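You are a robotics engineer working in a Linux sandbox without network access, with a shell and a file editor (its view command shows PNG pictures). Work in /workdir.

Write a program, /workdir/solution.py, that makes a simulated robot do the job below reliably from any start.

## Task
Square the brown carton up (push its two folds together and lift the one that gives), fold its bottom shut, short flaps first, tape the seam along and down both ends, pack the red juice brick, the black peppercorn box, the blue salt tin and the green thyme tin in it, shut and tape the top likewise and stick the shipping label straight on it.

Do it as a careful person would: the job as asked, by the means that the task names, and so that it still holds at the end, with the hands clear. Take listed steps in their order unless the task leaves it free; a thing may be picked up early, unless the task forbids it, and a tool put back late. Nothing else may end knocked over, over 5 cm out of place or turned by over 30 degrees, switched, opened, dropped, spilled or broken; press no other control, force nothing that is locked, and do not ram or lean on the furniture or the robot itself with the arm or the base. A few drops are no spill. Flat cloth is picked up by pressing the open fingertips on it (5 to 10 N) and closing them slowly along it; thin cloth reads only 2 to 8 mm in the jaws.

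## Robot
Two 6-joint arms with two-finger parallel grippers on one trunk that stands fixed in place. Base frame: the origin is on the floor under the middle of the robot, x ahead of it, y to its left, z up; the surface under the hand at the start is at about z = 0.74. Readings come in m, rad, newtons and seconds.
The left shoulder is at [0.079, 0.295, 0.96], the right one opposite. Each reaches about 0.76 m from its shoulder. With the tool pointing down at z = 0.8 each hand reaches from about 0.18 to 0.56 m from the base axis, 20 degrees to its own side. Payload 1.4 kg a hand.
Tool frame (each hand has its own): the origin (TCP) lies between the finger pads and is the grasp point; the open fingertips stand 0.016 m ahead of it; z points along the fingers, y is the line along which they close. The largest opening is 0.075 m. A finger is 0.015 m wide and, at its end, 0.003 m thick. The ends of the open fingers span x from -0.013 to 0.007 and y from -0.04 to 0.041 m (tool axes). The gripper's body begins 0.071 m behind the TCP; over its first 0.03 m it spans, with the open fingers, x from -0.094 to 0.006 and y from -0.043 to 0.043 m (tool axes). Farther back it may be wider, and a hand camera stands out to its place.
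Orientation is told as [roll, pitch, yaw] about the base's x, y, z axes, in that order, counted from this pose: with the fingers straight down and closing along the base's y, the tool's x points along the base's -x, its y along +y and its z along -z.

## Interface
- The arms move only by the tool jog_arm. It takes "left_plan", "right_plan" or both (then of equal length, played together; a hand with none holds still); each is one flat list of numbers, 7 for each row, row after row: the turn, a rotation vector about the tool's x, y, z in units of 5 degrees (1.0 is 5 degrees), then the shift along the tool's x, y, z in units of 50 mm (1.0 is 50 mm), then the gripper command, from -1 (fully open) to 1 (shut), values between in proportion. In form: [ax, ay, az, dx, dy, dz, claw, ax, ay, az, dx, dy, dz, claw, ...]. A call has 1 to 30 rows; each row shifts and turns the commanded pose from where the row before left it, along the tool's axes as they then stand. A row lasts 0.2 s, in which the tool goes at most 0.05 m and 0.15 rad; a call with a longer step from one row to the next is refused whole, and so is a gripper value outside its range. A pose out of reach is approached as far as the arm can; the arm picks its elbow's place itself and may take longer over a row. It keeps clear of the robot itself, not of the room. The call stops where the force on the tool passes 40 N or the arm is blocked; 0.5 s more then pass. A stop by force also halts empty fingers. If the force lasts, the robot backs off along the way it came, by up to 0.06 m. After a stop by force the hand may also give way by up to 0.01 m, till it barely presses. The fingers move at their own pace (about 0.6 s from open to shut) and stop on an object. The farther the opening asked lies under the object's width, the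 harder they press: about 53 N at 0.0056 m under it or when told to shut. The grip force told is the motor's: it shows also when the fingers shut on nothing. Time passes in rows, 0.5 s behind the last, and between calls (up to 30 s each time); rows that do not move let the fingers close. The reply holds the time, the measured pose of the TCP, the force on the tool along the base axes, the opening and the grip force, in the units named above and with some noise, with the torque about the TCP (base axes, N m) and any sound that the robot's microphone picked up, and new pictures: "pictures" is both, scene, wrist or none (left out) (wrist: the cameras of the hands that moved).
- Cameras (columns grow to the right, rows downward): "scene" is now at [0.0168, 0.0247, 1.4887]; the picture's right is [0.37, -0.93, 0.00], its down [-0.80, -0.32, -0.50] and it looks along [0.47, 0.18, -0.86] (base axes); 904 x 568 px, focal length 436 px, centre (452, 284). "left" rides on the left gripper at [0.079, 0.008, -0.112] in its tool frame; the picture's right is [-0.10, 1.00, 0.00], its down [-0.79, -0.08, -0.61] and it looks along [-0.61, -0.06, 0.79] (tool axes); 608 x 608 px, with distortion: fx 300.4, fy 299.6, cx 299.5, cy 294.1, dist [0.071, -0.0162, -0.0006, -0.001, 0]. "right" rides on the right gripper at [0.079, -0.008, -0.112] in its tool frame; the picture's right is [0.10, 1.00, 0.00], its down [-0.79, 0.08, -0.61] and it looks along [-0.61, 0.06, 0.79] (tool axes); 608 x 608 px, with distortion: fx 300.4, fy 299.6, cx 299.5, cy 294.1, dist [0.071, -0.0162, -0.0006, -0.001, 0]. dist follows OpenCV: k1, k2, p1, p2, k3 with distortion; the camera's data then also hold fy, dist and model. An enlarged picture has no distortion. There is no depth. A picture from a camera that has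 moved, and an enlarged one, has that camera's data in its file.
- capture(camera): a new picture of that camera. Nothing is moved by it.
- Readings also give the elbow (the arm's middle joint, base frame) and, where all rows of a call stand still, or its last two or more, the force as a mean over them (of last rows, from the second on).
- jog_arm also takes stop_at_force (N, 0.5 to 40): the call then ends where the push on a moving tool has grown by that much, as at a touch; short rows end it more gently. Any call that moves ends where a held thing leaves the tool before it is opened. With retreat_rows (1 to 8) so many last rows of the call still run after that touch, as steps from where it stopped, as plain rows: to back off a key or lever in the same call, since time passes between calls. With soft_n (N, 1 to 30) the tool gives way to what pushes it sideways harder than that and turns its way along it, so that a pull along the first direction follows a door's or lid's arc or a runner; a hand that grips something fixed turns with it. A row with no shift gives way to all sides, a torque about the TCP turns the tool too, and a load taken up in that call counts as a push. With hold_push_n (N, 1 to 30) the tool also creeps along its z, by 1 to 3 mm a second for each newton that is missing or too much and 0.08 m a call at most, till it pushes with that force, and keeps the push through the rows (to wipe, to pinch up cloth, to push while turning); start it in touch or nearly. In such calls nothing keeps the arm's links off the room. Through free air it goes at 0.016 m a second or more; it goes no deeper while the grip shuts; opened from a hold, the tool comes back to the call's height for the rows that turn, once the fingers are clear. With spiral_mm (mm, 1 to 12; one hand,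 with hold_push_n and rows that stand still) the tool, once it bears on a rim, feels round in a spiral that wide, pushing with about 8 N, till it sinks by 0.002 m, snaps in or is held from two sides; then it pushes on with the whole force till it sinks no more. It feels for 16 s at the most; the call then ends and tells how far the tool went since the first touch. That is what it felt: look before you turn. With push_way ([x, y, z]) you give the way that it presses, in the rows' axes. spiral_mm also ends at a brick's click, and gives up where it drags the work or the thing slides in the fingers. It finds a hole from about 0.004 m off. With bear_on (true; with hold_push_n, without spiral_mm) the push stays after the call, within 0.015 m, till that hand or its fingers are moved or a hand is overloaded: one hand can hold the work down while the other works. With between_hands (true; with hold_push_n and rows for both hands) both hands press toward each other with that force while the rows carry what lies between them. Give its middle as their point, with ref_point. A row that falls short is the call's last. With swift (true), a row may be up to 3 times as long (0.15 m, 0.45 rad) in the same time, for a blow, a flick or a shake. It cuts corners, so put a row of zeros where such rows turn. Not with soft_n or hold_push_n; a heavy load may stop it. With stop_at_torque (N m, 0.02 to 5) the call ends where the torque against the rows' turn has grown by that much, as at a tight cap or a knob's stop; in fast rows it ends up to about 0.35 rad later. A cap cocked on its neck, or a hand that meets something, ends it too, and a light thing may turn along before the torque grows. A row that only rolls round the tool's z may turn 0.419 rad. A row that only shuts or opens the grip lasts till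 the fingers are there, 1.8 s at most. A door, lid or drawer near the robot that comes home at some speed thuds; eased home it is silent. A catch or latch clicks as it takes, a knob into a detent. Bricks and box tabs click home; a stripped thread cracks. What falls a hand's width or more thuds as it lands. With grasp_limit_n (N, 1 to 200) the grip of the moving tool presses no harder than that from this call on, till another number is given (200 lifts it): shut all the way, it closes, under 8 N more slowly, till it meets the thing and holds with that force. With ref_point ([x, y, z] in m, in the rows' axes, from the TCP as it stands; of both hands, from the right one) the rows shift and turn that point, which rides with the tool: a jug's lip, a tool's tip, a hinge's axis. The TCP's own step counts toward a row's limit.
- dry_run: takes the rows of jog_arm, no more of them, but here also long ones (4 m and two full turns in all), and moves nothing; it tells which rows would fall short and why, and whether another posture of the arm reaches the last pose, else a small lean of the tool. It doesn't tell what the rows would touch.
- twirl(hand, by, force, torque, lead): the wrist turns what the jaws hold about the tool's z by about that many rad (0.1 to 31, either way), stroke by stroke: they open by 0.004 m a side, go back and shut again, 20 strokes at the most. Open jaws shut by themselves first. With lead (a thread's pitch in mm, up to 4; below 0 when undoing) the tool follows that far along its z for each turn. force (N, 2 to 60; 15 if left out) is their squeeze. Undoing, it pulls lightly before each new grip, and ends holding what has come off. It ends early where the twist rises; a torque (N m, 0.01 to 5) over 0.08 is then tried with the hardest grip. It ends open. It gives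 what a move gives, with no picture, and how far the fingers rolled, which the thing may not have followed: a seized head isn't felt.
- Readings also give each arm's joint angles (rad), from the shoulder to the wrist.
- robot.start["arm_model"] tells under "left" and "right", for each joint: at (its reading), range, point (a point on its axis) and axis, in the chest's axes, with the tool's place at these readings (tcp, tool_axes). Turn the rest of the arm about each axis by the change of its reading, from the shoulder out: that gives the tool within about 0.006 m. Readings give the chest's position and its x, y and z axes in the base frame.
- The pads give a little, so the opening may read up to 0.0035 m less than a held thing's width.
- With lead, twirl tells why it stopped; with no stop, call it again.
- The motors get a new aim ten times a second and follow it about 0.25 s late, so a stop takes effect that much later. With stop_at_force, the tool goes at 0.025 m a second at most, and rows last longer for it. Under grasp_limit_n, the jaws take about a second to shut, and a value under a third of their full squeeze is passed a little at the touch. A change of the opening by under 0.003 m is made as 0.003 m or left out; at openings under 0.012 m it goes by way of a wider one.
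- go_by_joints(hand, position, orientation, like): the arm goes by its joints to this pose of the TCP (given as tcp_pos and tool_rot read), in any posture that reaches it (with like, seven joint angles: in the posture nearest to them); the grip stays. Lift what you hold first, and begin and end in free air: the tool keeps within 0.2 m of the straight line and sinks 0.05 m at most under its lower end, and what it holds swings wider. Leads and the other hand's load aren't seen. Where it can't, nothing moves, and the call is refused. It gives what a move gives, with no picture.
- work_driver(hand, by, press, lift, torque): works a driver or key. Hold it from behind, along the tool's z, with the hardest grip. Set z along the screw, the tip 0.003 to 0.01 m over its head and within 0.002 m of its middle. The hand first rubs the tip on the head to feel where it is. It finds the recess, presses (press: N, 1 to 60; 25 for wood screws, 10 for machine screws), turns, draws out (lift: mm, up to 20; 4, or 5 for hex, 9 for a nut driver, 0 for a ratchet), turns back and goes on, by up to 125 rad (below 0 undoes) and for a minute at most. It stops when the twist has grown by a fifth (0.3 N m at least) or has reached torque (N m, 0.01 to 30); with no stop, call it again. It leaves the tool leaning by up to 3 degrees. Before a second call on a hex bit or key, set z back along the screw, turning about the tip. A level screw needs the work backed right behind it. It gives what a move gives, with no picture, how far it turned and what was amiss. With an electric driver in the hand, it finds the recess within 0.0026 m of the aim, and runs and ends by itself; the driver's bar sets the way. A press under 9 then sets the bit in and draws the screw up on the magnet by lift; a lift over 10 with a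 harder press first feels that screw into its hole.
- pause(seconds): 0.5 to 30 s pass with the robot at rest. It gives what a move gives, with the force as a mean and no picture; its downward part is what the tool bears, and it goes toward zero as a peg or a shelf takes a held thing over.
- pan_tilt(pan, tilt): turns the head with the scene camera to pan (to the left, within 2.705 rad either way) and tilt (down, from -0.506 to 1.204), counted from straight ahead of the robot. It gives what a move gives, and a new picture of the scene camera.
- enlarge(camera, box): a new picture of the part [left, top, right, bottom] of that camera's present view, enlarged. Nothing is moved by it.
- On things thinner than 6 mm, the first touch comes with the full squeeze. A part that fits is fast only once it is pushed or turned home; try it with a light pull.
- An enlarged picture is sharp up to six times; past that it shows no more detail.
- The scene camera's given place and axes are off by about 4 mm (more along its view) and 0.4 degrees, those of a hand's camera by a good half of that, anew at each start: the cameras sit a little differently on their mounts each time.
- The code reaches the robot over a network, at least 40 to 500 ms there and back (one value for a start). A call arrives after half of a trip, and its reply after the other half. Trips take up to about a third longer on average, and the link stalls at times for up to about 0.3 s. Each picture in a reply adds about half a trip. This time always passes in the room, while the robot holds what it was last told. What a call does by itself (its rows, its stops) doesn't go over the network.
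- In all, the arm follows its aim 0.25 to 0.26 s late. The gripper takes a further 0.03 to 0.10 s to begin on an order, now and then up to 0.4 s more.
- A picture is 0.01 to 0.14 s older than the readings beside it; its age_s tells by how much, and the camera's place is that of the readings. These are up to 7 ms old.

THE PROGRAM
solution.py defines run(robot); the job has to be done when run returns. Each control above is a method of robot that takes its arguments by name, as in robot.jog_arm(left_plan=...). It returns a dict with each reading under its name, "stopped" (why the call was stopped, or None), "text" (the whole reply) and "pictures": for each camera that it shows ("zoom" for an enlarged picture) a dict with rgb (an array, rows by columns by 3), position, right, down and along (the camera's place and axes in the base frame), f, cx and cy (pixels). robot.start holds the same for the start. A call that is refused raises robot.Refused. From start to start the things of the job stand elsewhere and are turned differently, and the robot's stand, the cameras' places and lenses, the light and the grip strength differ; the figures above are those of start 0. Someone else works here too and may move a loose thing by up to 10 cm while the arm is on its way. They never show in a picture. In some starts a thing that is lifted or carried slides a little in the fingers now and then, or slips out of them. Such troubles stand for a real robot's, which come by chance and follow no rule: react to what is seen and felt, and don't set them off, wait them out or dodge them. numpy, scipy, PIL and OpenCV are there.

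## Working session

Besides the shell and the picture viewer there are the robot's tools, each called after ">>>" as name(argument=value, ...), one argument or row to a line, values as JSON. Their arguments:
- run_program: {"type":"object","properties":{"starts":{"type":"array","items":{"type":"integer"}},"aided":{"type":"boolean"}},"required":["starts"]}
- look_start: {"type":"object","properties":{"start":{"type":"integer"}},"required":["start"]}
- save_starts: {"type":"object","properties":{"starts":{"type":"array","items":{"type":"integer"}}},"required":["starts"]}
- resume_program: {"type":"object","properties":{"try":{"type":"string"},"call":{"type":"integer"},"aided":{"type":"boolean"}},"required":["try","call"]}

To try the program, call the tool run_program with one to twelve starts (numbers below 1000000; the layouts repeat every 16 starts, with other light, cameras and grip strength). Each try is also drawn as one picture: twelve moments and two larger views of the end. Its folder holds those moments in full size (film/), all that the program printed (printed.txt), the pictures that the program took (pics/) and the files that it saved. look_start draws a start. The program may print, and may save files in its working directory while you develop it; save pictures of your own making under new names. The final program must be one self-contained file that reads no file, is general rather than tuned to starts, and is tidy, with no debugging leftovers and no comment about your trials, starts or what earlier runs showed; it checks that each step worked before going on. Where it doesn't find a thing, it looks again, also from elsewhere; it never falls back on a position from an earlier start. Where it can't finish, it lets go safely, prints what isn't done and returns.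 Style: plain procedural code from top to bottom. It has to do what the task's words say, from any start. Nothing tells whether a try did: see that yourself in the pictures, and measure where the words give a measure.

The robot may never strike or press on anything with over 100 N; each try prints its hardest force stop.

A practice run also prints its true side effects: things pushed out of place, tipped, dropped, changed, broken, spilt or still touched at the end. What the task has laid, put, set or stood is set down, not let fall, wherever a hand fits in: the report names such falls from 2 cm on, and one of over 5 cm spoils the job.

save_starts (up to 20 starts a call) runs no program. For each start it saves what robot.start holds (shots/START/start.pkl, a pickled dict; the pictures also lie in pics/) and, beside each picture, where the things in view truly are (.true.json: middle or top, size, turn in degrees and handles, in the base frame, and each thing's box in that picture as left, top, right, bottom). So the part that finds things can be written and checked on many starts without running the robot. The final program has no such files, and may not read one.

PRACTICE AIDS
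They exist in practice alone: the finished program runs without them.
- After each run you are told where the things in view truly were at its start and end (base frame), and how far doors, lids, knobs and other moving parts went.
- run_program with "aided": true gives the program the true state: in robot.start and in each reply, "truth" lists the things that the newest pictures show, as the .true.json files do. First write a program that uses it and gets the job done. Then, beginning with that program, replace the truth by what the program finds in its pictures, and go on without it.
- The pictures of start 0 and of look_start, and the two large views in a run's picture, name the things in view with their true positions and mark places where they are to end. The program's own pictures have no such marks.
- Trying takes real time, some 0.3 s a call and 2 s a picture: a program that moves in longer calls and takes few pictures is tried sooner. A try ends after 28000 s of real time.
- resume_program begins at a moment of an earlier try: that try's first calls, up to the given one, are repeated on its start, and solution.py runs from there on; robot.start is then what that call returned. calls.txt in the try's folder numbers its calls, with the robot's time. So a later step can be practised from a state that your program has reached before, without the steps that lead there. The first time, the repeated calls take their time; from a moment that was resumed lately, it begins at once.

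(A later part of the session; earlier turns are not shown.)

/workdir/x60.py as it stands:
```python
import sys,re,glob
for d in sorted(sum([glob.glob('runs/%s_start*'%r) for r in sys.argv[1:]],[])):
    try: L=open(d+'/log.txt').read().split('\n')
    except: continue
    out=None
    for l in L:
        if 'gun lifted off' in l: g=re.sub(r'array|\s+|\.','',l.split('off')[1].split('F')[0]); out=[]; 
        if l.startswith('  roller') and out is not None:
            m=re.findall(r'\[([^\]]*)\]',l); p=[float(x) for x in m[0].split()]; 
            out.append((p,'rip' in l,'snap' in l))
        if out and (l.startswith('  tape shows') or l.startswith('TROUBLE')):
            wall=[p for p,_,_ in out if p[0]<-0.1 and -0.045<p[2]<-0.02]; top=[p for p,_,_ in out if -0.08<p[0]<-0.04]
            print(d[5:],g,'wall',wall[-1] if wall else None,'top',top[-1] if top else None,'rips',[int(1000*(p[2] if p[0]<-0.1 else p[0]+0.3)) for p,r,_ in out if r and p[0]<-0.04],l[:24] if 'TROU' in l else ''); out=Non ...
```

View /workdir/v/m.png

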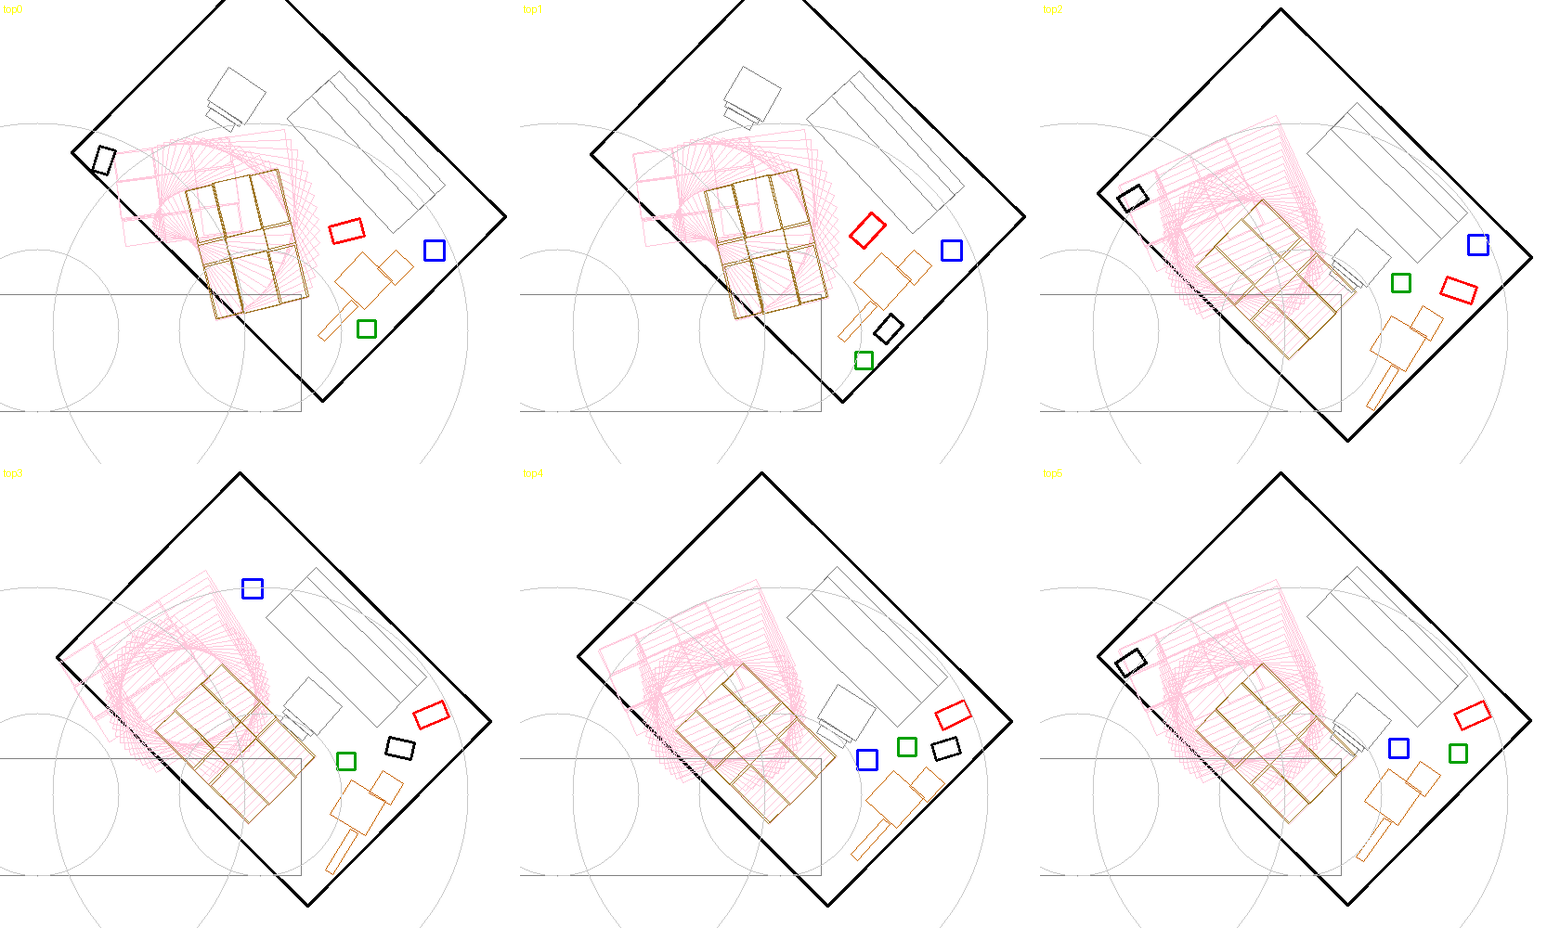

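```bash
cd /workdir && python x60.py 120 2>&1 | cut -c1-220; sed -n 934,1052p runs/120_start210/log.txt | grep -v -E "^(left_|lef|sync|   ft|!!|   T|  chose)" | cut -c1-170 | sed -n '1,34p;70,90p'
```

```text
120_start192 (([0,-1,-0]),0,1) wall [-0.112, 0.0, -0.029] top [-0.052, 0.002, 0.009] rips [-51, -35, -13, 211, 223, 240] 
120_start192 (([0,-1,1]),0,1) wall [-0.113, 0.002, -0.023] top [-0.042, -0.001, 0.009] rips [-49, -34, -16, 209, 219, 232, 258] 
120_start194 (([-6,-2,3]),0,0) wall [-0.11, 0.001, -0.026] top [-0.051, -0.001, 0.005] rips [-52, -26, 214] TROUBLE the tape has tor
120_start194 (([-7,-2,1]),0,0) wall [-0.11, 0.0, -0.027] top [-0.053, -0.001, 0.002] rips [-52, -44, -19, 216, 232, 248] 
120_start194 (([-7,-2,2]),-1,1) wall [-0.111, -0.002, -0.023] top [-0.052, -0.002, 0.002] rips [-49, -40, -23, 219, 236, 249] 
120_start195 (([-2,1,3]),0,0) wall [-0.112, 0.0, -0.027] top [-0.051, 0.0, 0.007] rips [-48, -38, -20, 212, 224, 240] 
120_start195 (([-2,1,1]),1,1) wall [-0.112, -0.001, -0.023] top [-0.043, -0.001, 0.008] rips [-50, -41, -15, 214, 226, 239, 257] 
120_start197 (([-0,-2,1]),0,0) wall [-0.112, 0.001, -0.024] top [-0.054, -0.0, 0.007] rips [-51, -39, -16, 211, 222, 238] 
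120_start197 (([-2,-2,-4]),0,1) wall [-0.112, 0.0, -0.027] top [-0.054, 0.0, 0.005] rips [-48, -36, -20, 213, 227, 243] 
120_start200 (([-2,-1,0]),-1,0) wall [-0.111, -0.0, -0.024] top [-0.051, 0.001, 0.007] rips [-48, -40, -17, 212, 226, 243] 
120_start200 (([-2,-1,-1]),0,0) wall [-0.111, 0.0, -0.022] top [-0.052, 0.001, 0.007] rips [-50, -34, -14, 213, 228, 242] 
120_start203 (([-1,1,0]),0,1) wall [-0.111, 0.0, -0.022] top [-0.052, 0.0, 0.007] rips [-51, -41, -16, 213, 225, 240] 
120_start203 (([-2,0,-0]),0,1) wall [-0.111, -0.0, -0.024] top [-0.053, -0.001, 0.006] rips [-50, -36, -17, 213, 226, 239] 
120_start210 (([2,-0,-17]),-1,15) wall [-0.112, 0.001, -0.027] top None rips [] TROUBLE the tape does no
120_start210 (([1,-0,-16]),0,15) wall [-0.112, -0.0, -0.021] top None rips [] TROUBLE the tape does no
120_start210 (([-0,-0,-2]),0,0) wall [-0.111, 0.0, -0.023] top [-0.051, 0.002, 0.008] rips [-50, -36, -16, 215, 231, 249] 
120_start217 (([1,1,3]),0,1) wall [-0.11, 0.0, -0.022] top [-0.052, 0.001, 0.006] rips [-51, -41, -22, 212, 225, 240] 
120_start217 (([2,1,-5]),0,3) wall [-0.11, 0.002, -0.025] top [-0.049, 0.004, 0.007] rips [-52, -36, -20, 215, 228, 243] TROUBLE out of reach
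120_start233 (([-3,-1,-0]),0,0) wall [-0.11, -0.0, -0.023] top [-0.053, -0.001, 0.001] rips [-51, -45, -23, 214, 229, 243] 
BEGIN taping the bottom 565 1007
STEP placed_step 565 1007
  at gun 0.40 [ 0.165 -0.557  0.769] -46 err [3 0 0] -1.7
#567 t=1012.2 r p=[ 0.1347 -0.5514  1.0509] F=[ 2.  -0.3 -3.4] o=0.0750
#569 t=1016.6 r p=[ 0.3148 -0.3766  1.1333] F=[-0.3  0.   1.5] o=0.0750
  at gun 0.88 [ 0.164 -0.562  0.769] -43 err [ 2 -5  0] 1.1
  search 0.44 price 0.05
  gun spot [ 0.108 -0.484] 15 0.44 ready 0.9
STEP carry_gun 569 1017
  search 0.44 price 0.02
#570 t=1030.8 r p=[ 0.1115 -0.5388  0.8375] F=[ 0.7 -1.1 -6. ] o=0.0549
  at gun 0.79 [ 0.166 -0.559  0.769] -43 err [ 4 -2  0] 0.6
#572 t=1032.6 r p=[ 0.1119 -0.5347  0.791 ] F=[ 0.9 -0.8 -5.9] o=0.0549
#573 t=1033.5 r p=[ 0.1132 -0.5343  0.7911] F=[ 0.9 -0.7 -5.2] o=0.0549
#574 t=1035.0 r p=[ 0.1132 -0.5366  0.7574] F=[ 0.5 -1.7 -9.2] o=0.0549
#575 t=1036.0 r p=[ 0.113  -0.5355  0.7546] F=[ 0.5 -1.3 -8.9] o=0.0549
#576 t=1036.9 r p=[ 0.1127 -0.5319  0.7517] F=[ 0.4 -0.8 -5.4] o=0.0549
#577 t=1038.0 r p=[ 0.112  -0.5332  0.752 ] F=[ 0.5 -0.7 -5.6] o=0.0217
#578 t=1039.7 r p=[ 0.1124 -0.529   0.8294] F=[ 0.1 -0.2  1.4] o=0.0217
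   gun lifted off (array([-3., -0., -0.]), -1, 1) F [-0.2  0.1  0.6] o 0.0217
#579 t=1042.1 r p=[ 0.0611 -0.5314  0.8332] F=[-0.7  2.2  1.4] o=0.0217
#580 t=1043.6 r p=[ 0.0585 -0.5345  0.7746] F=[-0.2  0.7 -7.6] o=0.0217
#581 t=1044.7 r p=[ 0.0584 -0.5338  0.761 ] F=[-0.3  1.7 -9.1] o=0.0217
#582 t=1045.6 r p=[ 0.0578 -0.5332  0.7606] F=[-0.3  2.1 -8.6] o=0.0217
#583 t=1046.7 r p=[ 0.0555 -0.5246  0.7549] F=[ 0.7  0.6 -3.1] o=0.0217
#584 t=1047.8 r p=[ 0.0555 -0.5193  0.7549] F=[ 0.7 -0.  -4.3] o=0.0459
#585 t=1049.6 r p=[ 0.0563 -0.5119  0.8289] F=[ 0.6 -0.2  2.5] o=0.0459
#586 t=1052.5 r p=[ 0.3194 -0.3806  1.1334] F=[-2.1  0.4  2.4] o=0.0459
  at gun 0.00 [ 0.108 -0.484  0.769] 15 err [ 5 10  0] 1.4
#588 t=1055.8 r p=[ 0.0993 -0.5461  0.9308] F=[ 0.4  1.8 -4.4] o=0.0747
#590 t=1058.9 r p=[ 0.3148 -0.3778  1.1334] F=[-0.2  0.4  1.5] o=0.0747
  at gun 0.74 [ 0.105 -0.492  0.769] 15 err [2 2 0] 1.2
#591 t=1063.7 r p=[ 0.0642 -0.5222  0.8357] F=[ 2.1 -0.3 -3.9] o=0.0549
  at gun 0.79 [ 0.102 -0.493  0.769] 15 err [-1  1  0] 0.9
#616 t=1100.1 r p=[ 0.5331 -0.1251  1.0762] F=[-10.1   2.2   0.7] o=0.0217 | l p=[ 0.3403 -0.0376  0.9241] F=[  3.8  -3.  -15.9] o=0.0434
  roller [-0.112  0.004 -0.036] [-0.112  0.    -0.031] 3 [ 6.  -1.   2.1] [ 5.8 -1.2  2.3] L [ 0.072  0.    -0.001] []
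#617 t=1101.1 r p=[ 0.5329 -0.1245  1.0807] F=[-10.4   2.3   0.8] o=0.0217 | l p=[ 0.3404 -0.0375  0.9242] F=[  3.8  -3.1 -15.9] o=0.0434
  roller [-0.112  0.003 -0.032] [-0.112  0.    -0.028] 3 [ 6.  -1.2  2.5] [ 5.9 -1.2  2.4] L [ 0.071  0.    -0.001] []
#618 t=1102.0 r p=[ 0.5336 -0.1234  1.0859] F=[-10.8   1.7   1.1] o=0.0217 | l p=[ 0.3403 -0.0375  0.9242] F=[  3.7  -3.2 -16. ] o=0.0434
  roller [-0.112  0.001 -0.027] [-0.112  0.    -0.024] 3 [ 6.  -1.3  2.8] [ 5.8 -0.8  2.8] L [ 0.071  0.    -0.001] []
#619 t=1102.9 r p=[ 0.5333 -0.1233  1.0928] F=[-10.9   1.6   0.9] o=0.0217 | l p=[ 0.3406 -0.0372  0.9242] F=[  3.8  -3.  -16. ] o=0.0434
  roller [-0.112 -0.    -0.02 ] [-0.112  0.    -0.019] 3 [ 6.  -1.1  3.2] [ 5.8 -0.6  2.8] L [ 0.071 -0.    -0.001] []
#620 t=1103.8 r p=[ 0.5336 -0.1232  1.1   ] F=[-10.4   2.    1. ] o=0.0217 | l p=[ 0.3408 -0.037   0.924 ] F=[  3.8  -2.9 -15.9] o=0.0434
  roller [-0.112 -0.    -0.013] [-0.112  0.    -0.014] 3 [ 6.  -1.   3.5] [ 5.7 -1.2  2.4] L [ 0.071 -0.001 -0.001] []
#621 t=1105.8 r p=[ 0.5349 -0.1248  1.1012] F=[-1.3  0.7  0.9] o=0.0217 | l p=[ 0.3383 -0.0375  0.9239] F=[  0.5  -0.2 -16.1] o=0.0434
  roller [-0.118  0.001 -0.012] [-0.112 -0.    -0.013] 3 [0.5 0.  1.5] [ 0.7 -0.5  0.8] L [ 0.073  0.001 -0.001] []
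#622 t=1107.1 r p=[ 0.5301 -0.1238  1.1293] F=[-0.2  0.7  0.4] o=0.0217 | l p=[ 0.3381 -0.0376  0.9239] F=[  0.2  -0.  -16.1] o=0.0434
  roller [-0.112  0.005  0.016] [-0.112  0.     0.022] 3 [0. 0. 0.] [ 0.3 -0.2  0.6] L [ 0.073  0.001 -0.001] []
#623 t=1108.0 r p=[ 0.529  -0.1221  1.1328] F=[0.4 1.4 0.8] o=0.0217 | l p=[ 0.3377 -0.0381  0.9238] F=[  0.1  -0.4 -16. ] o=0.0434
  roller [-0.11   0.004  0.02 ] [-0.112  0.     0.022] 3 [ 0.1 -0.5  0.5] [ 0.2 -1.1  0.5] L [ 0.074  0.002 -0.001] []
#624 t=1109.3 r p=[ 0.5141 -0.1115  1.1261] F=[-0.  -0.4  1.2] o=0.0217 | l p=[ 0.3387 -0.0372  0.9241] F=[  0.1   0.  -16.1] o=0.0434
  roller [-0.089  0.003  0.014] [-0.09  0.    0.02] 3 [0. 0. 0.] [-0.2  0.1  1.3] L [ 0.073  0.001 -0.001] []
#625 t=1111.2 r p=[ 0.5116 -0.111   1.1234] F=[ 1.3  1.2 -5.1] o=0.0217 | l p=[ 0.3386 -0.0374  0.924 ] F=[  0.1   0.  -16. ] o=0.0434
  roller [-0.089  0.002  0.01 ] [-0.09   0.     0.011] 3 [ 0.  0. -6.] [-0.1 -0.9 -6.2] L [ 0.073  0.001 -0.001] []
TROUBLE the tape does not take
```

```bash
cd /workdir && sh b.sh && wc src/*.py && cat b.sh && cat src/a_arm.py
```

```text
   311   3262  21579 src/a_arm.py
   134   1469  10317 src/b_see.py
   185   2228  14860 src/c_find.py
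   269   3290  21579 src/d_square.py
    72    753   5535 src/e_gun.py
   222   2842  18724 src/f_fold.py
   110   1406   9268 src/g_tape.py
   203   2507  17158 src/h_pack.py
    53    672   4784 src/i_label.py
    80    917   6553 src/i_room.py
    41    389   2726 src/j_run.py
    49    334   3104 src/z_dev.py
  1729  20069 136187 total
# b.sh [last step] [run mark]
L=${1:-99}; [ $# -gt 0 ] && shift; python mk.py src/*.py "$@"; sed -i "s/^LAST = 99/LAST = $L/" solution.py; python -m pyflakes solution.py 2>/dev/null; python -c "import solution"
import itertools
import re
import cv2
import numpy as np
from scipy.spatial.transform import Rotation
HANDS = ('left', 'right')
OTHER = {'left': 'right', 'right': 'left'}
TABLE = 0.74
D = np.pi / 180
S = {}
class Failed(Exception): pass
def V(*a): return np.array(a, float)
X, Y, Z = np.eye(3)
DOWN = np.diag([-1., 1., -1.])
def norm(v): return np.linalg.norm(v, axis=-1)
def unit(v): return np.asarray(v, float) / norm(v)[..., None]
def expm(w): return cv2.Rodrigues(np.asarray(w, float))[0]
def logm(R): return Rotation.from_matrix(R).as_rotvec()
def rx(a): return expm(X * a)
def ry(a): return expm(Y * a)
def rz(a): return expm(Z * a)
def wrap(a): return (a + np.pi) % (2 * np.pi) - np.pi
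def heading(v): return np.arctan2(v[1], v[0])
def level(a): return V(np.cos(a), np.sin(a), 0)
def axes(z, x):
    z = unit(z); x = unit(np.asarray(x, float) - np.dot(x, z) * z)
    return np.column_stack([x, np.cross(z, x), z])
def frame(R, p):
    T = np.eye(4); T[:3, :3] = R; T[:3, 3] = p
    return T
def inv(T): return frame(T[:3, :3].T, -T[:3, :3].T @ T[:3, 3])
def at(T, *p): return np.asarray(p[0] if len(p) == 1 else p, float) @ T[:3, :3].T + T[:3, 3]
def shifted(T, d): return frame(T[:3, :3], T[:3, 3] + d)
def between(a, b, t): return frame(a[:3, :3] @ expm(logm(a[:3, :3].T @ b[:3, :3]) * t), a[:3, 3] + (b[:3, 3] - a[:3, 3]) * t)
# ---- the arms; a pose is the frame of the fingertips
BASE = {'left': V(0.06, 0.3, 0.96), 'right': V(0.06, -0.3, 0.96)}
UPPER, FORE, FORE_BEND, LINK = 0.264, np.hypot(0.245, 0.06), np.arctan2(0.06, 0.245), 0.074
TCP = V(0, 0, -0.016)
WRIST = V(-0.044, 0, -0.1823)
LOW = V(-2.58, -1.535, 0.035, -1.535, -1.535, -2.059)
HIGH = V(2.58, 2.059, 3.054, 1.535, 1.535, 2.059)
STIFF = V(80, 80, 80, 10, 10, 10)
SAG = 0.12
S['fix'] = {h: np.zeros(24) for h in HANDS}
def dot(a, b): return np.sum(a * b, -1)
def ideal_joints(hand, T):
    T = np.asarray(T); x, z = T[..., :3, 0], T[..., :3, 2]
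    w = T[..., :3, 3] + T[..., :3, :3] @ WRIST - BASE[hand]
    turn = np.arctan2(w[..., 1], w[..., 0])
    out = np.stack([np.cos(turn), np.sin(turn), 0 * turn], -1)
    swing = np.arcsin(np.clip(dot(z, np.cross(Z, out)), -1, 1))
    dip = np.arctan2(-z[..., 2], dot(z, out))
    r, h = dot(w, out) - 0.02 - LINK * np.cos(dip), w[..., 2] + LINK * np.sin(dip)
    d = np.hypot(r, h)
    bend = np.arccos(np.clip((d * d - UPPER ** 2 - FORE ** 2) / (2 * UPPER * FORE), -1, 1))
    shoulder = np.arctan2(r, h) - np.arctan2(FORE * np.sin(bend), UPPER + FORE * np.cos(bend))
    x0 = -np.sin(dip)[..., None] * out - np.cos(dip)[..., None] * Z
    q = np.stack([turn, shoulder, bend + FORE_BEND, wrap(dip + np.pi / 2 - shoulder - bend - FORE_BEND), swing, np.arctan2(dot(np.cross(x0, x), z), dot(x0, x))], -1)
    return q, d
def ideal_links(hand, q):
    q = np.asarray(q, float)[..., None]; c, s = np.cos, np.sin
    out = c(q[..., 0, :]) * X + s(q[..., 0, :]) * Y
    lean = lambda a: s(a) * out + c(a) * Z
    a = q[..., 1, :] + q[..., 2, :]; b = a + q[..., 3, :]
    shoulder = BASE[hand] + 0.02 * out
    elbow = shoulder + UPPER * lean(q[..., 1, :])
    f = elbow + FORE * lean(a - FORE_BEND); w = f + LINK * lean(b)
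    z = lean(b) * c(q[..., 4, :]) + np.cross(Z, out) * s(q[..., 4, :]); x0 = lean(b + np.pi / 2)
    x = x0 * c(q[..., 5, :]) + np.cross(z, x0) * s(q[..., 5, :])
    T = np.zeros(q.shape[:-2] + (4, 4)); T[..., 3, 3] = 1
    T[..., :3, :3] = np.stack([x, np.cross(z, x), z], -1); T[..., :3, 3] = w - T[..., :3, :3] @ WRIST
    balls = [shoulder + (elbow - shoulder) * t for t in (0.5, 0.75, 1)] + [f - t * lean(a) for t in (0.22, 0.16, 0.11, 0.055, 0)] + [w - 0.062 * x0, (w + f) / 2 - 0.03 * x0]
    return T, np.stack(balls, -2)
ARM_RADII = V(0.06, 0.06, 0.05, 0.08, 0.045, 0.042, 0.04, 0.044, 0.04, 0.034)
def nudge(x): return frame(expm(x[:3]), x[3:])
def slack(q, fix):
    """How far the joints truly stand from their readings: a fixed part and the sag under the arm's weight."""
    a = q[..., 1] + q[..., 2]; b = a + q[..., 3]
    wrist = 1.1 * np.sin(b); elbow = wrist + 4.4 * np.sin(a - FORE_BEND)
    load = np.stack([0 * a, elbow + 7.8 * np.sin(q[..., 1]), elbow, wrist, 0.43 * np.cos(b) * np.sin(q[..., 4]), 0 * a], -1)
    return fix[:6] + (SAG + fix[6:12]) * load / STIFF
def seat(hand, fix): return shifted(nudge(fix[12:18]), BASE[hand] - expm(fix[12:15]) @ BASE[hand])
def links(hand, q, fix=None):
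    """True poses for joint readings, and the middles of the balls that cover the arm."""
    fix = S['fix'][hand] if fix is None else fix; q = np.asarray(q, float)
    T, arm = ideal_links(hand, q + slack(q, fix)); B = seat(hand, fix)
    return B @ T, at(B, arm)
def fk(hand, q): return links(hand, q)[0]
def ik(hand, T):
    """Joint readings for true poses, and how far (rad) they keep from the arm's limits."""
    q, d = ideal_joints(hand, inv(seat(hand, S['fix'][hand])) @ np.asarray(T)); q = q - slack(q - slack(q, S['fix'][hand]), S['fix'][hand])
    return q, np.minimum(np.minimum(q - LOW, HIGH - q).min(-1), (UPPER + FORE - d) * 10)
FINGER = np.array([(0.002, 0.001, -0.003, 0.003), (-0.008, 0.001, -0.003, 0.003), (0.001, 0.002, -0.016, 0.004), (-0.014, 0.002, -0.016, 0.004), (0, 0.003, -0.031, 0.005), (-0.022, 0.003, -0.031, 0.005),
                   (-0.002, 0.007, -0.051, 0.008), (-0.02, 0.007, -0.051, 0.008), (-0.038, 0.007, -0.051, 0.008), (-0.058, 0.009, -0.066, 0.01), (-0.006, 0.014, -0.076, 0.014), (-0.04, 0.014, -0.076, 0.014), (-0.078, 0.012, -0.079, 0.013)])
PALM = np.array([(-0.044, 0, -0.182, 0.033), (-0.044, 0, -0.146, 0.031), (0.085, 0, -0.138, 0.02), (0.055, 0, -0.143, 0.013), (0.033, 0, -0.145, 0.012), (0.01, 0, -0.147, 0.012)]
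                + [(x, y, -0.103, 0.017) for x in (-0.078, -0.044, -0.01) for y in (-0.028, 0, 0.028)])
def hand_balls(width, held=None):
    one = FINGER + V(0, width / 2, 0, 0)
    return np.vstack([np.stack([one, one * V(1, -1, 1, 1)], 1).reshape(-1, 4), PALM] + ([] if held is None else [held]))
def balls(hand, q, width=None, fix=None):
    T, arm = links(hand, q, fix)
    b = hand_balls(S['width'][hand] if width is None else width, S['held'][hand] if fix is None else None)
    return np.concatenate([b[:, :3] @ np.swapaxes(T[..., :3, :3], -1, -2) + T[..., None, :3, 3], arm], -2), np.r_[b[:, 3], ARM_RADII]
def carry(hand, T, b): S['held'][hand] = None if b is None else np.column_stack([at(T, b[:, :3]), b[:, 3]])
def box(T, *size): return T, V(*size) / 2
def box_gap(b, P):
    d = np.abs((P - b[0][..., None, :3, 3]) @ b[0][..., :3, :3]) - b[1]
    return norm(np.maximum(d, 0)) + np.minimum(d.max(-1), 0)
# The robot keeps its arms out of this box, as they stand by their readings.
BODY = box(frame(np.eye(3), (0, 0, 0.8)), 0.318, 0.876, 0.19)
AS_READ = np.r_[np.zeros(6), np.full(6, -SAG), np.zeros(12)]
def off_body(hand, q, width=None):
    P, r = balls(hand, q, width, AS_READ)
    return (box_gap(BODY, P) - r).min(-1)
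def gap(hand, q, width=None, touch=(), skip=(), tips=16, other=None, carton=None):
    """The least room (m) round the arm. The fingertips may touch the things in touch; those in skip don't count."""
    P, r = balls(hand, q, width); least = np.full(P.shape[:-2], 1.0)
    for name, boxes in {**S['things'], **({'carton': carton} if carton else {})}.items():
        if name in skip: continue
        k = tips if name in touch else 0
        for b in boxes: least = np.minimum(least, (box_gap(b, P[..., k:, :]) - r[k:]).min(-1))
    if 'arm' not in skip:
        O, o = balls(OTHER[hand], np.reshape([joints(OTHER[hand]), S['aim'][OTHER[hand]]] if other is None else other, (-1, 6))); O, o = O.reshape(-1, 3), np.tile(o, len(O))
        d2 = dot(P, P)[..., None] + dot(O, O) - 2 * P @ O.T
        least = np.minimum(least, (np.sqrt(np.maximum(d2, 0)) - r[:, None] - o).min((-1, -2)) - S['apart'])
    n = len(r) - len(ARM_RADII)
    own = norm(P[..., :n, None, :] - P[..., None, n:n + 3, :]) - r[:n, None] - 0.05; shoulders = norm(P[..., :n, None, :] - np.array(list(BASE.values()))) - r[:n, None] - 0.068
    return np.min([least, own.min((-1, -2)), shoulders.min((-1, -2)), off_body(hand, q, width)], 0)
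def jacobian(hand, q, point=V(0, 0, 0)):
    T = fk(hand, q + 1e-4 * np.vstack([np.zeros(6), np.eye(6)]))
    p = T[:, :3, 3] + T[:, :3, :3] @ point
    return np.hstack([p[1:] - p[0], logm(T[1:, :3, :3] @ T[0, :3, :3].T)]).T / 1e-4
def give(hand, q, force, point=V(0, 0, 0)):
    """How far the soft joints yield while the hand pushes with this force, short of where the robot deems the arm blocked."""
    J = jacobian(hand, q, point)[:3]; yielded = J.T @ force / STIFF
    return yielded * min(1, 0.1 / (norm(J @ yielded) + 1e-9))
def droop(hand, Q):
    """How far the joints yield under what the hand holds."""
    return np.array([give(hand, q, *S['load'][hand]) if S['load'][hand] else 0 * q for q in Q])
def felt(hand, point=V(0, 0, 0)):
    q = joints(hand)
    return np.linalg.lstsq(jacobian(hand, q, point)[:3].T / STIFF[:, None], S['aim'][hand] - q, rcond=None)[0]
# ---- calls
def reading(hand):
    r = S['last']; R = Rotation.from_euler('xyz', r[hand + '_tool_rot']).as_matrix() @ DOWN
    return frame(R, r[hand + '_tcp_pos'] - R @ TCP)
def pose(hand): return fk(hand, joints(hand))
def tip(hand): return pose(hand)[:3, 3]
def joints(hand): return ideal_joints(hand, reading(hand))[0]
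def opening(hand): return S['last'][hand + '_opening']
def begin(robot):
    S.update(robot=robot, last=robot.start, n=0, apart=0.005, missed=[], busy=[], heard='', adrift=set(), held={h: None for h in HANDS}, load={h: None for h in HANDS}, taken={h: None for h in HANDS}, rng=np.random.default_rng(0), head=np.zeros(6), at={}, kind={}, taped=np.zeros(2, bool))
    S['mount'] = {h: inv(reading(h)) @ camera_frame(robot.start['pictures'][h]) for h in HANDS if h in robot.start['pictures']}; S['size'] = 904, 568
    S['aim'], S['sent'] = [{h: joints(h) for h in HANDS} for _ in range(2)]
    S['width'] = {h: min(opening(h), 0.075) for h in HANDS}
    S['things'] = {'table': [box(frame(np.eye(3), (0.5, 0, TABLE - 0.1)), 3, 3, 0.2)], 'plate': [box(frame(np.eye(3), (0, 0, 0.87)), 0.314, 0.82, 0.05)],
                   'mast': [box(frame(np.eye(3), (-0.04, 0, 1.25)), 0.08, 0.08, 0.7)]}
def call(name, **kw):
    S['n'] += 1  # dev
    try: r = getattr(S['robot'], name)(**kw)
    except S['robot'].Refused as error: raise Failed('the robot refuses: %s' % error)
    if 'left_tcp_pos' in r: S['last'] = r
    S['heard'] += ' '.join(re.findall('heard:(.*)', r['text']))
    truth()  # dev
    return r
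def note(hand, sent): S['sent'][hand] = sent; S['aim'][hand] = sent - droop(hand, [sent - droop(hand, [sent])[0]])[0]
def play(ways, speed=0.24, widths=None, rest=0, **kw):
    """Send the arms' aims through lists of joint angles of equal length."""
    S['width'].update(widths or {})
    ways = {h: np.vstack([S['sent'][h], np.clip(w + droop(h, w), LOW + V(0, 0, 0.4, 0, 0, 0) + 0.02, HIGH - 0.02)]) for h, w in ways.items()}
    n = len(next(iter(ways.values()))); fine = np.linspace(0, n - 1, 8 * n - 7)
    along = lambda w, t: np.stack([np.interp(t, np.arange(n), c) for c in w.T], -1)
    cost = np.full(len(fine) - 1, 1e-6)
    for h, w in ways.items():
        Q = along(w, fine); T = fk(h, Q)
        turn = norm(logm(np.swapaxes(T[:-1, :3, :3], 1, 2) @ T[1:, :3, :3]))
        cost = np.max([cost, norm(np.diff(T[:, :3, 3] + T[:, :3, :3] @ TCP, axis=0)) / 0.2 / speed, turn / min(0.14, speed * 1.2), np.abs(np.diff(Q, axis=0)).max(1) / 0.2], 0)
    total = np.r_[0, np.cumsum(cost)]
    times = np.r_[np.interp(np.linspace(0, total[-1], int(np.ceil(total[-1] * 1.03)) + 1), total, fine), [n - 1] * rest]
    ways = {h: along(w, times) for h, w in ways.items()}
    for i in range(0, len(times) - 1, 30):
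        plans = {}
        for h, w in ways.items():
            T = ideal_links(h, w[i:i + 31])[0] @ frame(np.eye(3), TCP); step = np.linalg.inv(T[:-1]) @ T[1:]
            claw = np.full(len(step), np.clip(1 - S['width'][h] / 0.0375, -1, 1))
            plans[h + '_plan'] = np.column_stack([logm(step[:, :3, :3]) / (5 * D), step[:, :3, 3] / 0.05, claw]).ravel().tolist()
        r = call('jog_arm', **plans, **kw)
        for h, w in ways.items(): note(h, w[i:i + 31][-1])
        extra = [l for l in r['text'].split('\n') if not l.startswith(('t:', 'left_', 'right_', 'chest', 'head', 'stops so far', 'left joints', 'right joints'))]  # dev
        P('#%d t=%.1f' % (S['n'], r['t']), ' | '.join('%s p=%s F=%s o=%.4f' % (h[0], tip(h), np.round(felt(h), 1), opening(h)) for h in ways), *extra)  # dev
        if r['stopped'] or 'out of reach' in r['text']:
            P('!!', r['stopped'], *[(np.round(w[i], 2), np.round(w[min(i + int(re.search(r'row (\d+)', r['stopped'] or r['text'])[1]), len(w) - 1)], 2), np.round(joints(h), 2), r[h + '_joint angles']) for h, w in ways.items() if r['stopped']])  # dev
            bearing = {h: [S['aim'][h]] for h in HANDS if h not in ways and norm(felt(h)) > 3}
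            row = min(i + int(re.search(r'row (\d+)', r['stopped'] or r['text'])[1]), len(times) - 1)
            for h in HANDS if r['stopped'] else ways: note(h, joints(h) if r['stopped'] else ways[h][row - ("robot's body" in r['text'])]); S['adrift'].add(h)
            P('   ft', *[S['last'][h + '_ft_force'] for h in HANDS])  # dev
            if 'left the tool' in r['text'] and all(S['held'][h] is None for h in ways):
                if bearing: play(bearing)
                return play({h: w[row:] for h, w in ways.items()}, speed, **kw)
            short = re.search(r'short by ([\d.]+) m and ([\d.]+) rad', r['text'])
            if r['stopped'] or not short or float(short[1]) > 0.01 or float(short[2]) > 0.15:
                S['apart'] += 0.008 * ('other arm' in r['text'])
                raise Failed(r['stopped'] or 'out of reach')
            return play({h: w[row + 1:] for h, w in ways.items()}, speed, **kw) if row + 1 < len(times) else r
    return r
def line(hand, poses, start=None, step=0.012):
    """Joint angles along straight lines through the poses."""
    way, a = [], fk(hand, S['aim'][hand]) if start is None else start
    for b in poses:
        n = int(max(norm(b[:3, 3] - a[:3, 3]) / step, norm(logm(a[:3, :3].T @ b[:3, :3])) / 0.08)) + 1
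        way += [between(a, b, (k + 1) / n) for k in range(n)]; a = b
    q, m = ik(hand, way)
    if m.min() < 0: P('UNREACHABLE', hand, q[m.argmin()], m.min())  # dev
    return q
def go(hand, *poses, speed=0.1, width=None, **kw):
    return play({hand: line(hand, poses)}, speed, None if width is None else {hand: width}, **kw)
def jaws(hand, width, **kw): return play({hand: [S['aim'][hand]]}, widths={hand: width}, **kw)
def bear(hand, T, force=0 * Z, point=0 * Z):
    """The aims with which the hand stands at these poses while it pushes with these forces, or with less where the aims would lie in the robot's body."""
    q = ik(hand, np.reshape(T, (-1, 4, 4)))[0]; aims = [a + np.outer(np.linspace(1, 0.4, 7), give(hand, a, f, point)) for a, f in zip(q, np.broadcast_to(force, (len(q), 3)))]
    return [Q[np.minimum(off_body(hand, Q), 0.004).argmax()] for Q in aims]
def push(hand, T, force, speed=0.06, point=0 * Z, **kw): return play({hand: bear(hand, T, force, point)}, speed, **kw)
def servo(hand, T, times=2, speed=0.06, limit=15):
    """Go to a pose, making up for what the joints lag, with no more than this force."""
    goal = ik(hand, T)[0]; off = S['aim'][hand] - joints(hand)
    for i in range(times):
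        if i: off = S['aim'][hand] - goal + 0.9 * (goal - joints(hand))
        force = norm(np.linalg.lstsq(jacobian(hand, goal)[:3].T / STIFF[:, None], off, rcond=None)[0])
        play({hand: [goal + off * min(1, limit / (force + 1e-9))]}, speed)
def route(hand, a, b, room=0.025, **kw):
    """A free way through joint space from a to b; near its ends it may be as tight as they are."""
    ends = gap(hand, np.array([a, b]), **kw); rng = S['rng']
    def free(u, v):
        Q = np.linspace(u, v, int(np.abs(u - v).max() / 0.04) + 2)
        need = np.minimum(room, np.minimum(ends[0] - 0.002 + 0.05 * norm(Q - a), ends[1] - 0.002 + 0.05 * norm(Q - b)))
        return (gap(hand, Q, **kw) >= need).all()
    if free(a, b): return [b]
    trees = [[(a, None)], [(b, None)]]
    def trace(node): return [] if node is None else trace(node[1]) + [node[0]]
    for k in range(1200):
        one, two = trees[k % 2], trees[1 - k % 2]
        goal = np.clip(a + (b - a) * rng.random() + rng.normal(size=6) * rng.choice([0.2, 0.5, 1.0]) + V(0, -0.2, 0, 0, 0, 0), LOW + V(0.1, 0.8, 0.7, 0.1, 0.3, 0.1), HIGH - V(0.1, 0.1, 0.3, 0.1, 0.3, 0.1))
        near = min(one, key=lambda n: norm(n[0] - goal)); q = near[0] + (goal - near[0]) * min(1, 0.5 / norm(goal - near[0]))
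        if not free(near[0], q): continue
        one.append((q, near)); meet = min(two, key=lambda n: norm(n[0] - q))
        if free(q, meet[0]):
            way = trace(one[-1]) + trace(meet)[::-1]; way = way[::-1] if k % 2 else way
            for _ in range(30):
                way = [p for u, v in zip(way, way[1:]) for p in ([u, (u + v) / 2] if len(way) < 6 else [u])] + [b]
                i, j = sorted(rng.choice(len(way), 2, replace=False))
                if j > i + 1 and free(way[i], way[j]): way = way[:i + 1] + way[j:]
            return way[1:]
    if room > 0.005: return route(hand, a, b, room / 2.5, **kw)
    P('TROUBLE route', np.round(a, 2), np.round(b, 2), ends, why(hand, fk(hand, np.array([a, b])), 0.02, **kw), [f.name for f in __import__('traceback').extract_stack()[-5:-2]])  # dev
    raise Failed('no free way for the %s hand' % hand)
def travel(hand, goal, width=None, speed=0.24, **kw):
    q = ik(hand, goal)[0] if np.ndim(goal) == 2 else goal
    wide = max(S['width'][hand], width or 0) if width is None or norm(q - S['aim'][hand]) < 0.8 else width
    play({hand: route(hand, S['aim'][hand], q, width=wide, **kw)}, speed, None if width is None else {hand: width})
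    if hand in S['adrift']: settle(hand, S['sent'][hand]); S['adrift'].remove(hand)
def settle(hand, q):
    """Tell the robot outright where the hand is to stand, as rows only say how it moves."""
    T = ideal_links(hand, q)[0]; turn = Rotation.from_matrix(T[:3, :3] @ DOWN).as_euler('xyz')
    call('go_by_joints', hand=hand, position=at(T, TCP).tolist(), orientation=turn.tolist(), like=list(S['last'][hand + '_joint angles'])); note(hand, q)
    P('sync', hand, np.round(felt(hand), 1), S['last']['t'], S['last']['text'][:150])  # dev
def ways(make, *ranges):
    """The lists of poses that make gives for all settings, and a small price for those that come later in their ranges."""
    index = list(itertools.product(*[range(len(r)) for r in ranges]))
    WHICH.append([[r[i] for r, i in zip(ranges, k)] for k in index])  # dev
    return np.array([make(*[r[i] for r, i in zip(ranges, k)]) for k in index]), np.sum(index, 1) * 3e-4, WHICH[-1]
def pick(hand, T, options, enough=0.02, force=None, **kw):
    """The best of these ways, laid into the frame T, and its room and reach as a share of enough; a force must not bend the wrist too far."""
    poses = T @ options[0]; q, m = ik(hand, poses)
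    score = np.minimum(m.min(1) * 0.1, (1.5 - np.abs(np.diff(q, axis=1)).max((1, 2), initial=0)) * 0.1); ok = score > 0
    if ok.any(): score[ok] = np.minimum(score[ok], gap(hand, q[ok], **kw).min(1))
    if force is not None: score[ok] = np.minimum(score[ok], [0.07 * (0.22 - norm(force @ jacobian(hand, Q[len(Q) // 2])[:3] / STIFF)) for Q in q[ok]])
    score = np.minimum(score, enough) - ~ok; k = (score - options[1]).argmax()
    if not S.get('quiet'): P('  chose', hand, options[2][k], round(score[k], 4), why(hand, poses[k], enough, **kw))  # dev
    return poses[k], score[k] / enough
def aim_axes(lean, toward, camera):
    """Fingers tilted by lean from straight down toward a heading, with the camera on the side of another heading."""
    return expm(level(toward - np.pi / 2) * lean) @ rz(camera + np.pi) @ DOWN
def tool(lean, toward, camera, *p):
    """A pose with the fingers tilted from straight down toward a heading, and the camera so far round from that heading, in degrees."""
    return frame(aim_axes(lean * D, toward * D, (toward + camera) * D), p[0] if len(p) == 1 else p)
def place(x, y, turn): return frame(rz(turn), V(x, y, TABLE))
CORNERS = np.array(list(itertools.product((-1, 1), repeat=3)), float)
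GRID = np.array(list(itertools.product(np.linspace(-1, 1, 7), np.linspace(-1, 1, 5), [0])))
def clearance(boxes, own='carton'):
    """The least room between these boards and the other things."""
    P = np.vstack([at(T, GRID * half) for T, half in boxes])
    others = [b for name, group in S['things'].items() if name != own for b in group[name == 'table':]]
    O = np.vstack([at(T, CORNERS * half) for T, half in others])
    return min([box_gap(b, P).min() for b in others] + [box_gap(b, O).min() for b in boxes])
def inside(P):
    """How far these points keep from the table's edges."""
    return (TOP[1][:2] - np.abs(at(inv(S['at']['table']), P)[..., :2])).min()
def search(rate, choices, prices):
    """The choice with the best rating less its price; a rating is 1 at most."""
    best = -np.inf, None
    quiet = S.get('quiet'); S['quiet'] = True  # dev
    for k in np.argsort(prices):
        if 1 - prices[k] <= best[0]: break
        worst = 1
        for r in rate(choices[k]):
            worst = min(worst, r)
            if worst - prices[k] <= best[0]: break
        else: best = worst - prices[k], choices[k], worst
    S['quiet'] = quiet  # dev
    if not quiet: P('  search', np.round(best[2], 2), 'price %.2f' % (best[2] - best[0]))  # dev
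    return best[1:]
```

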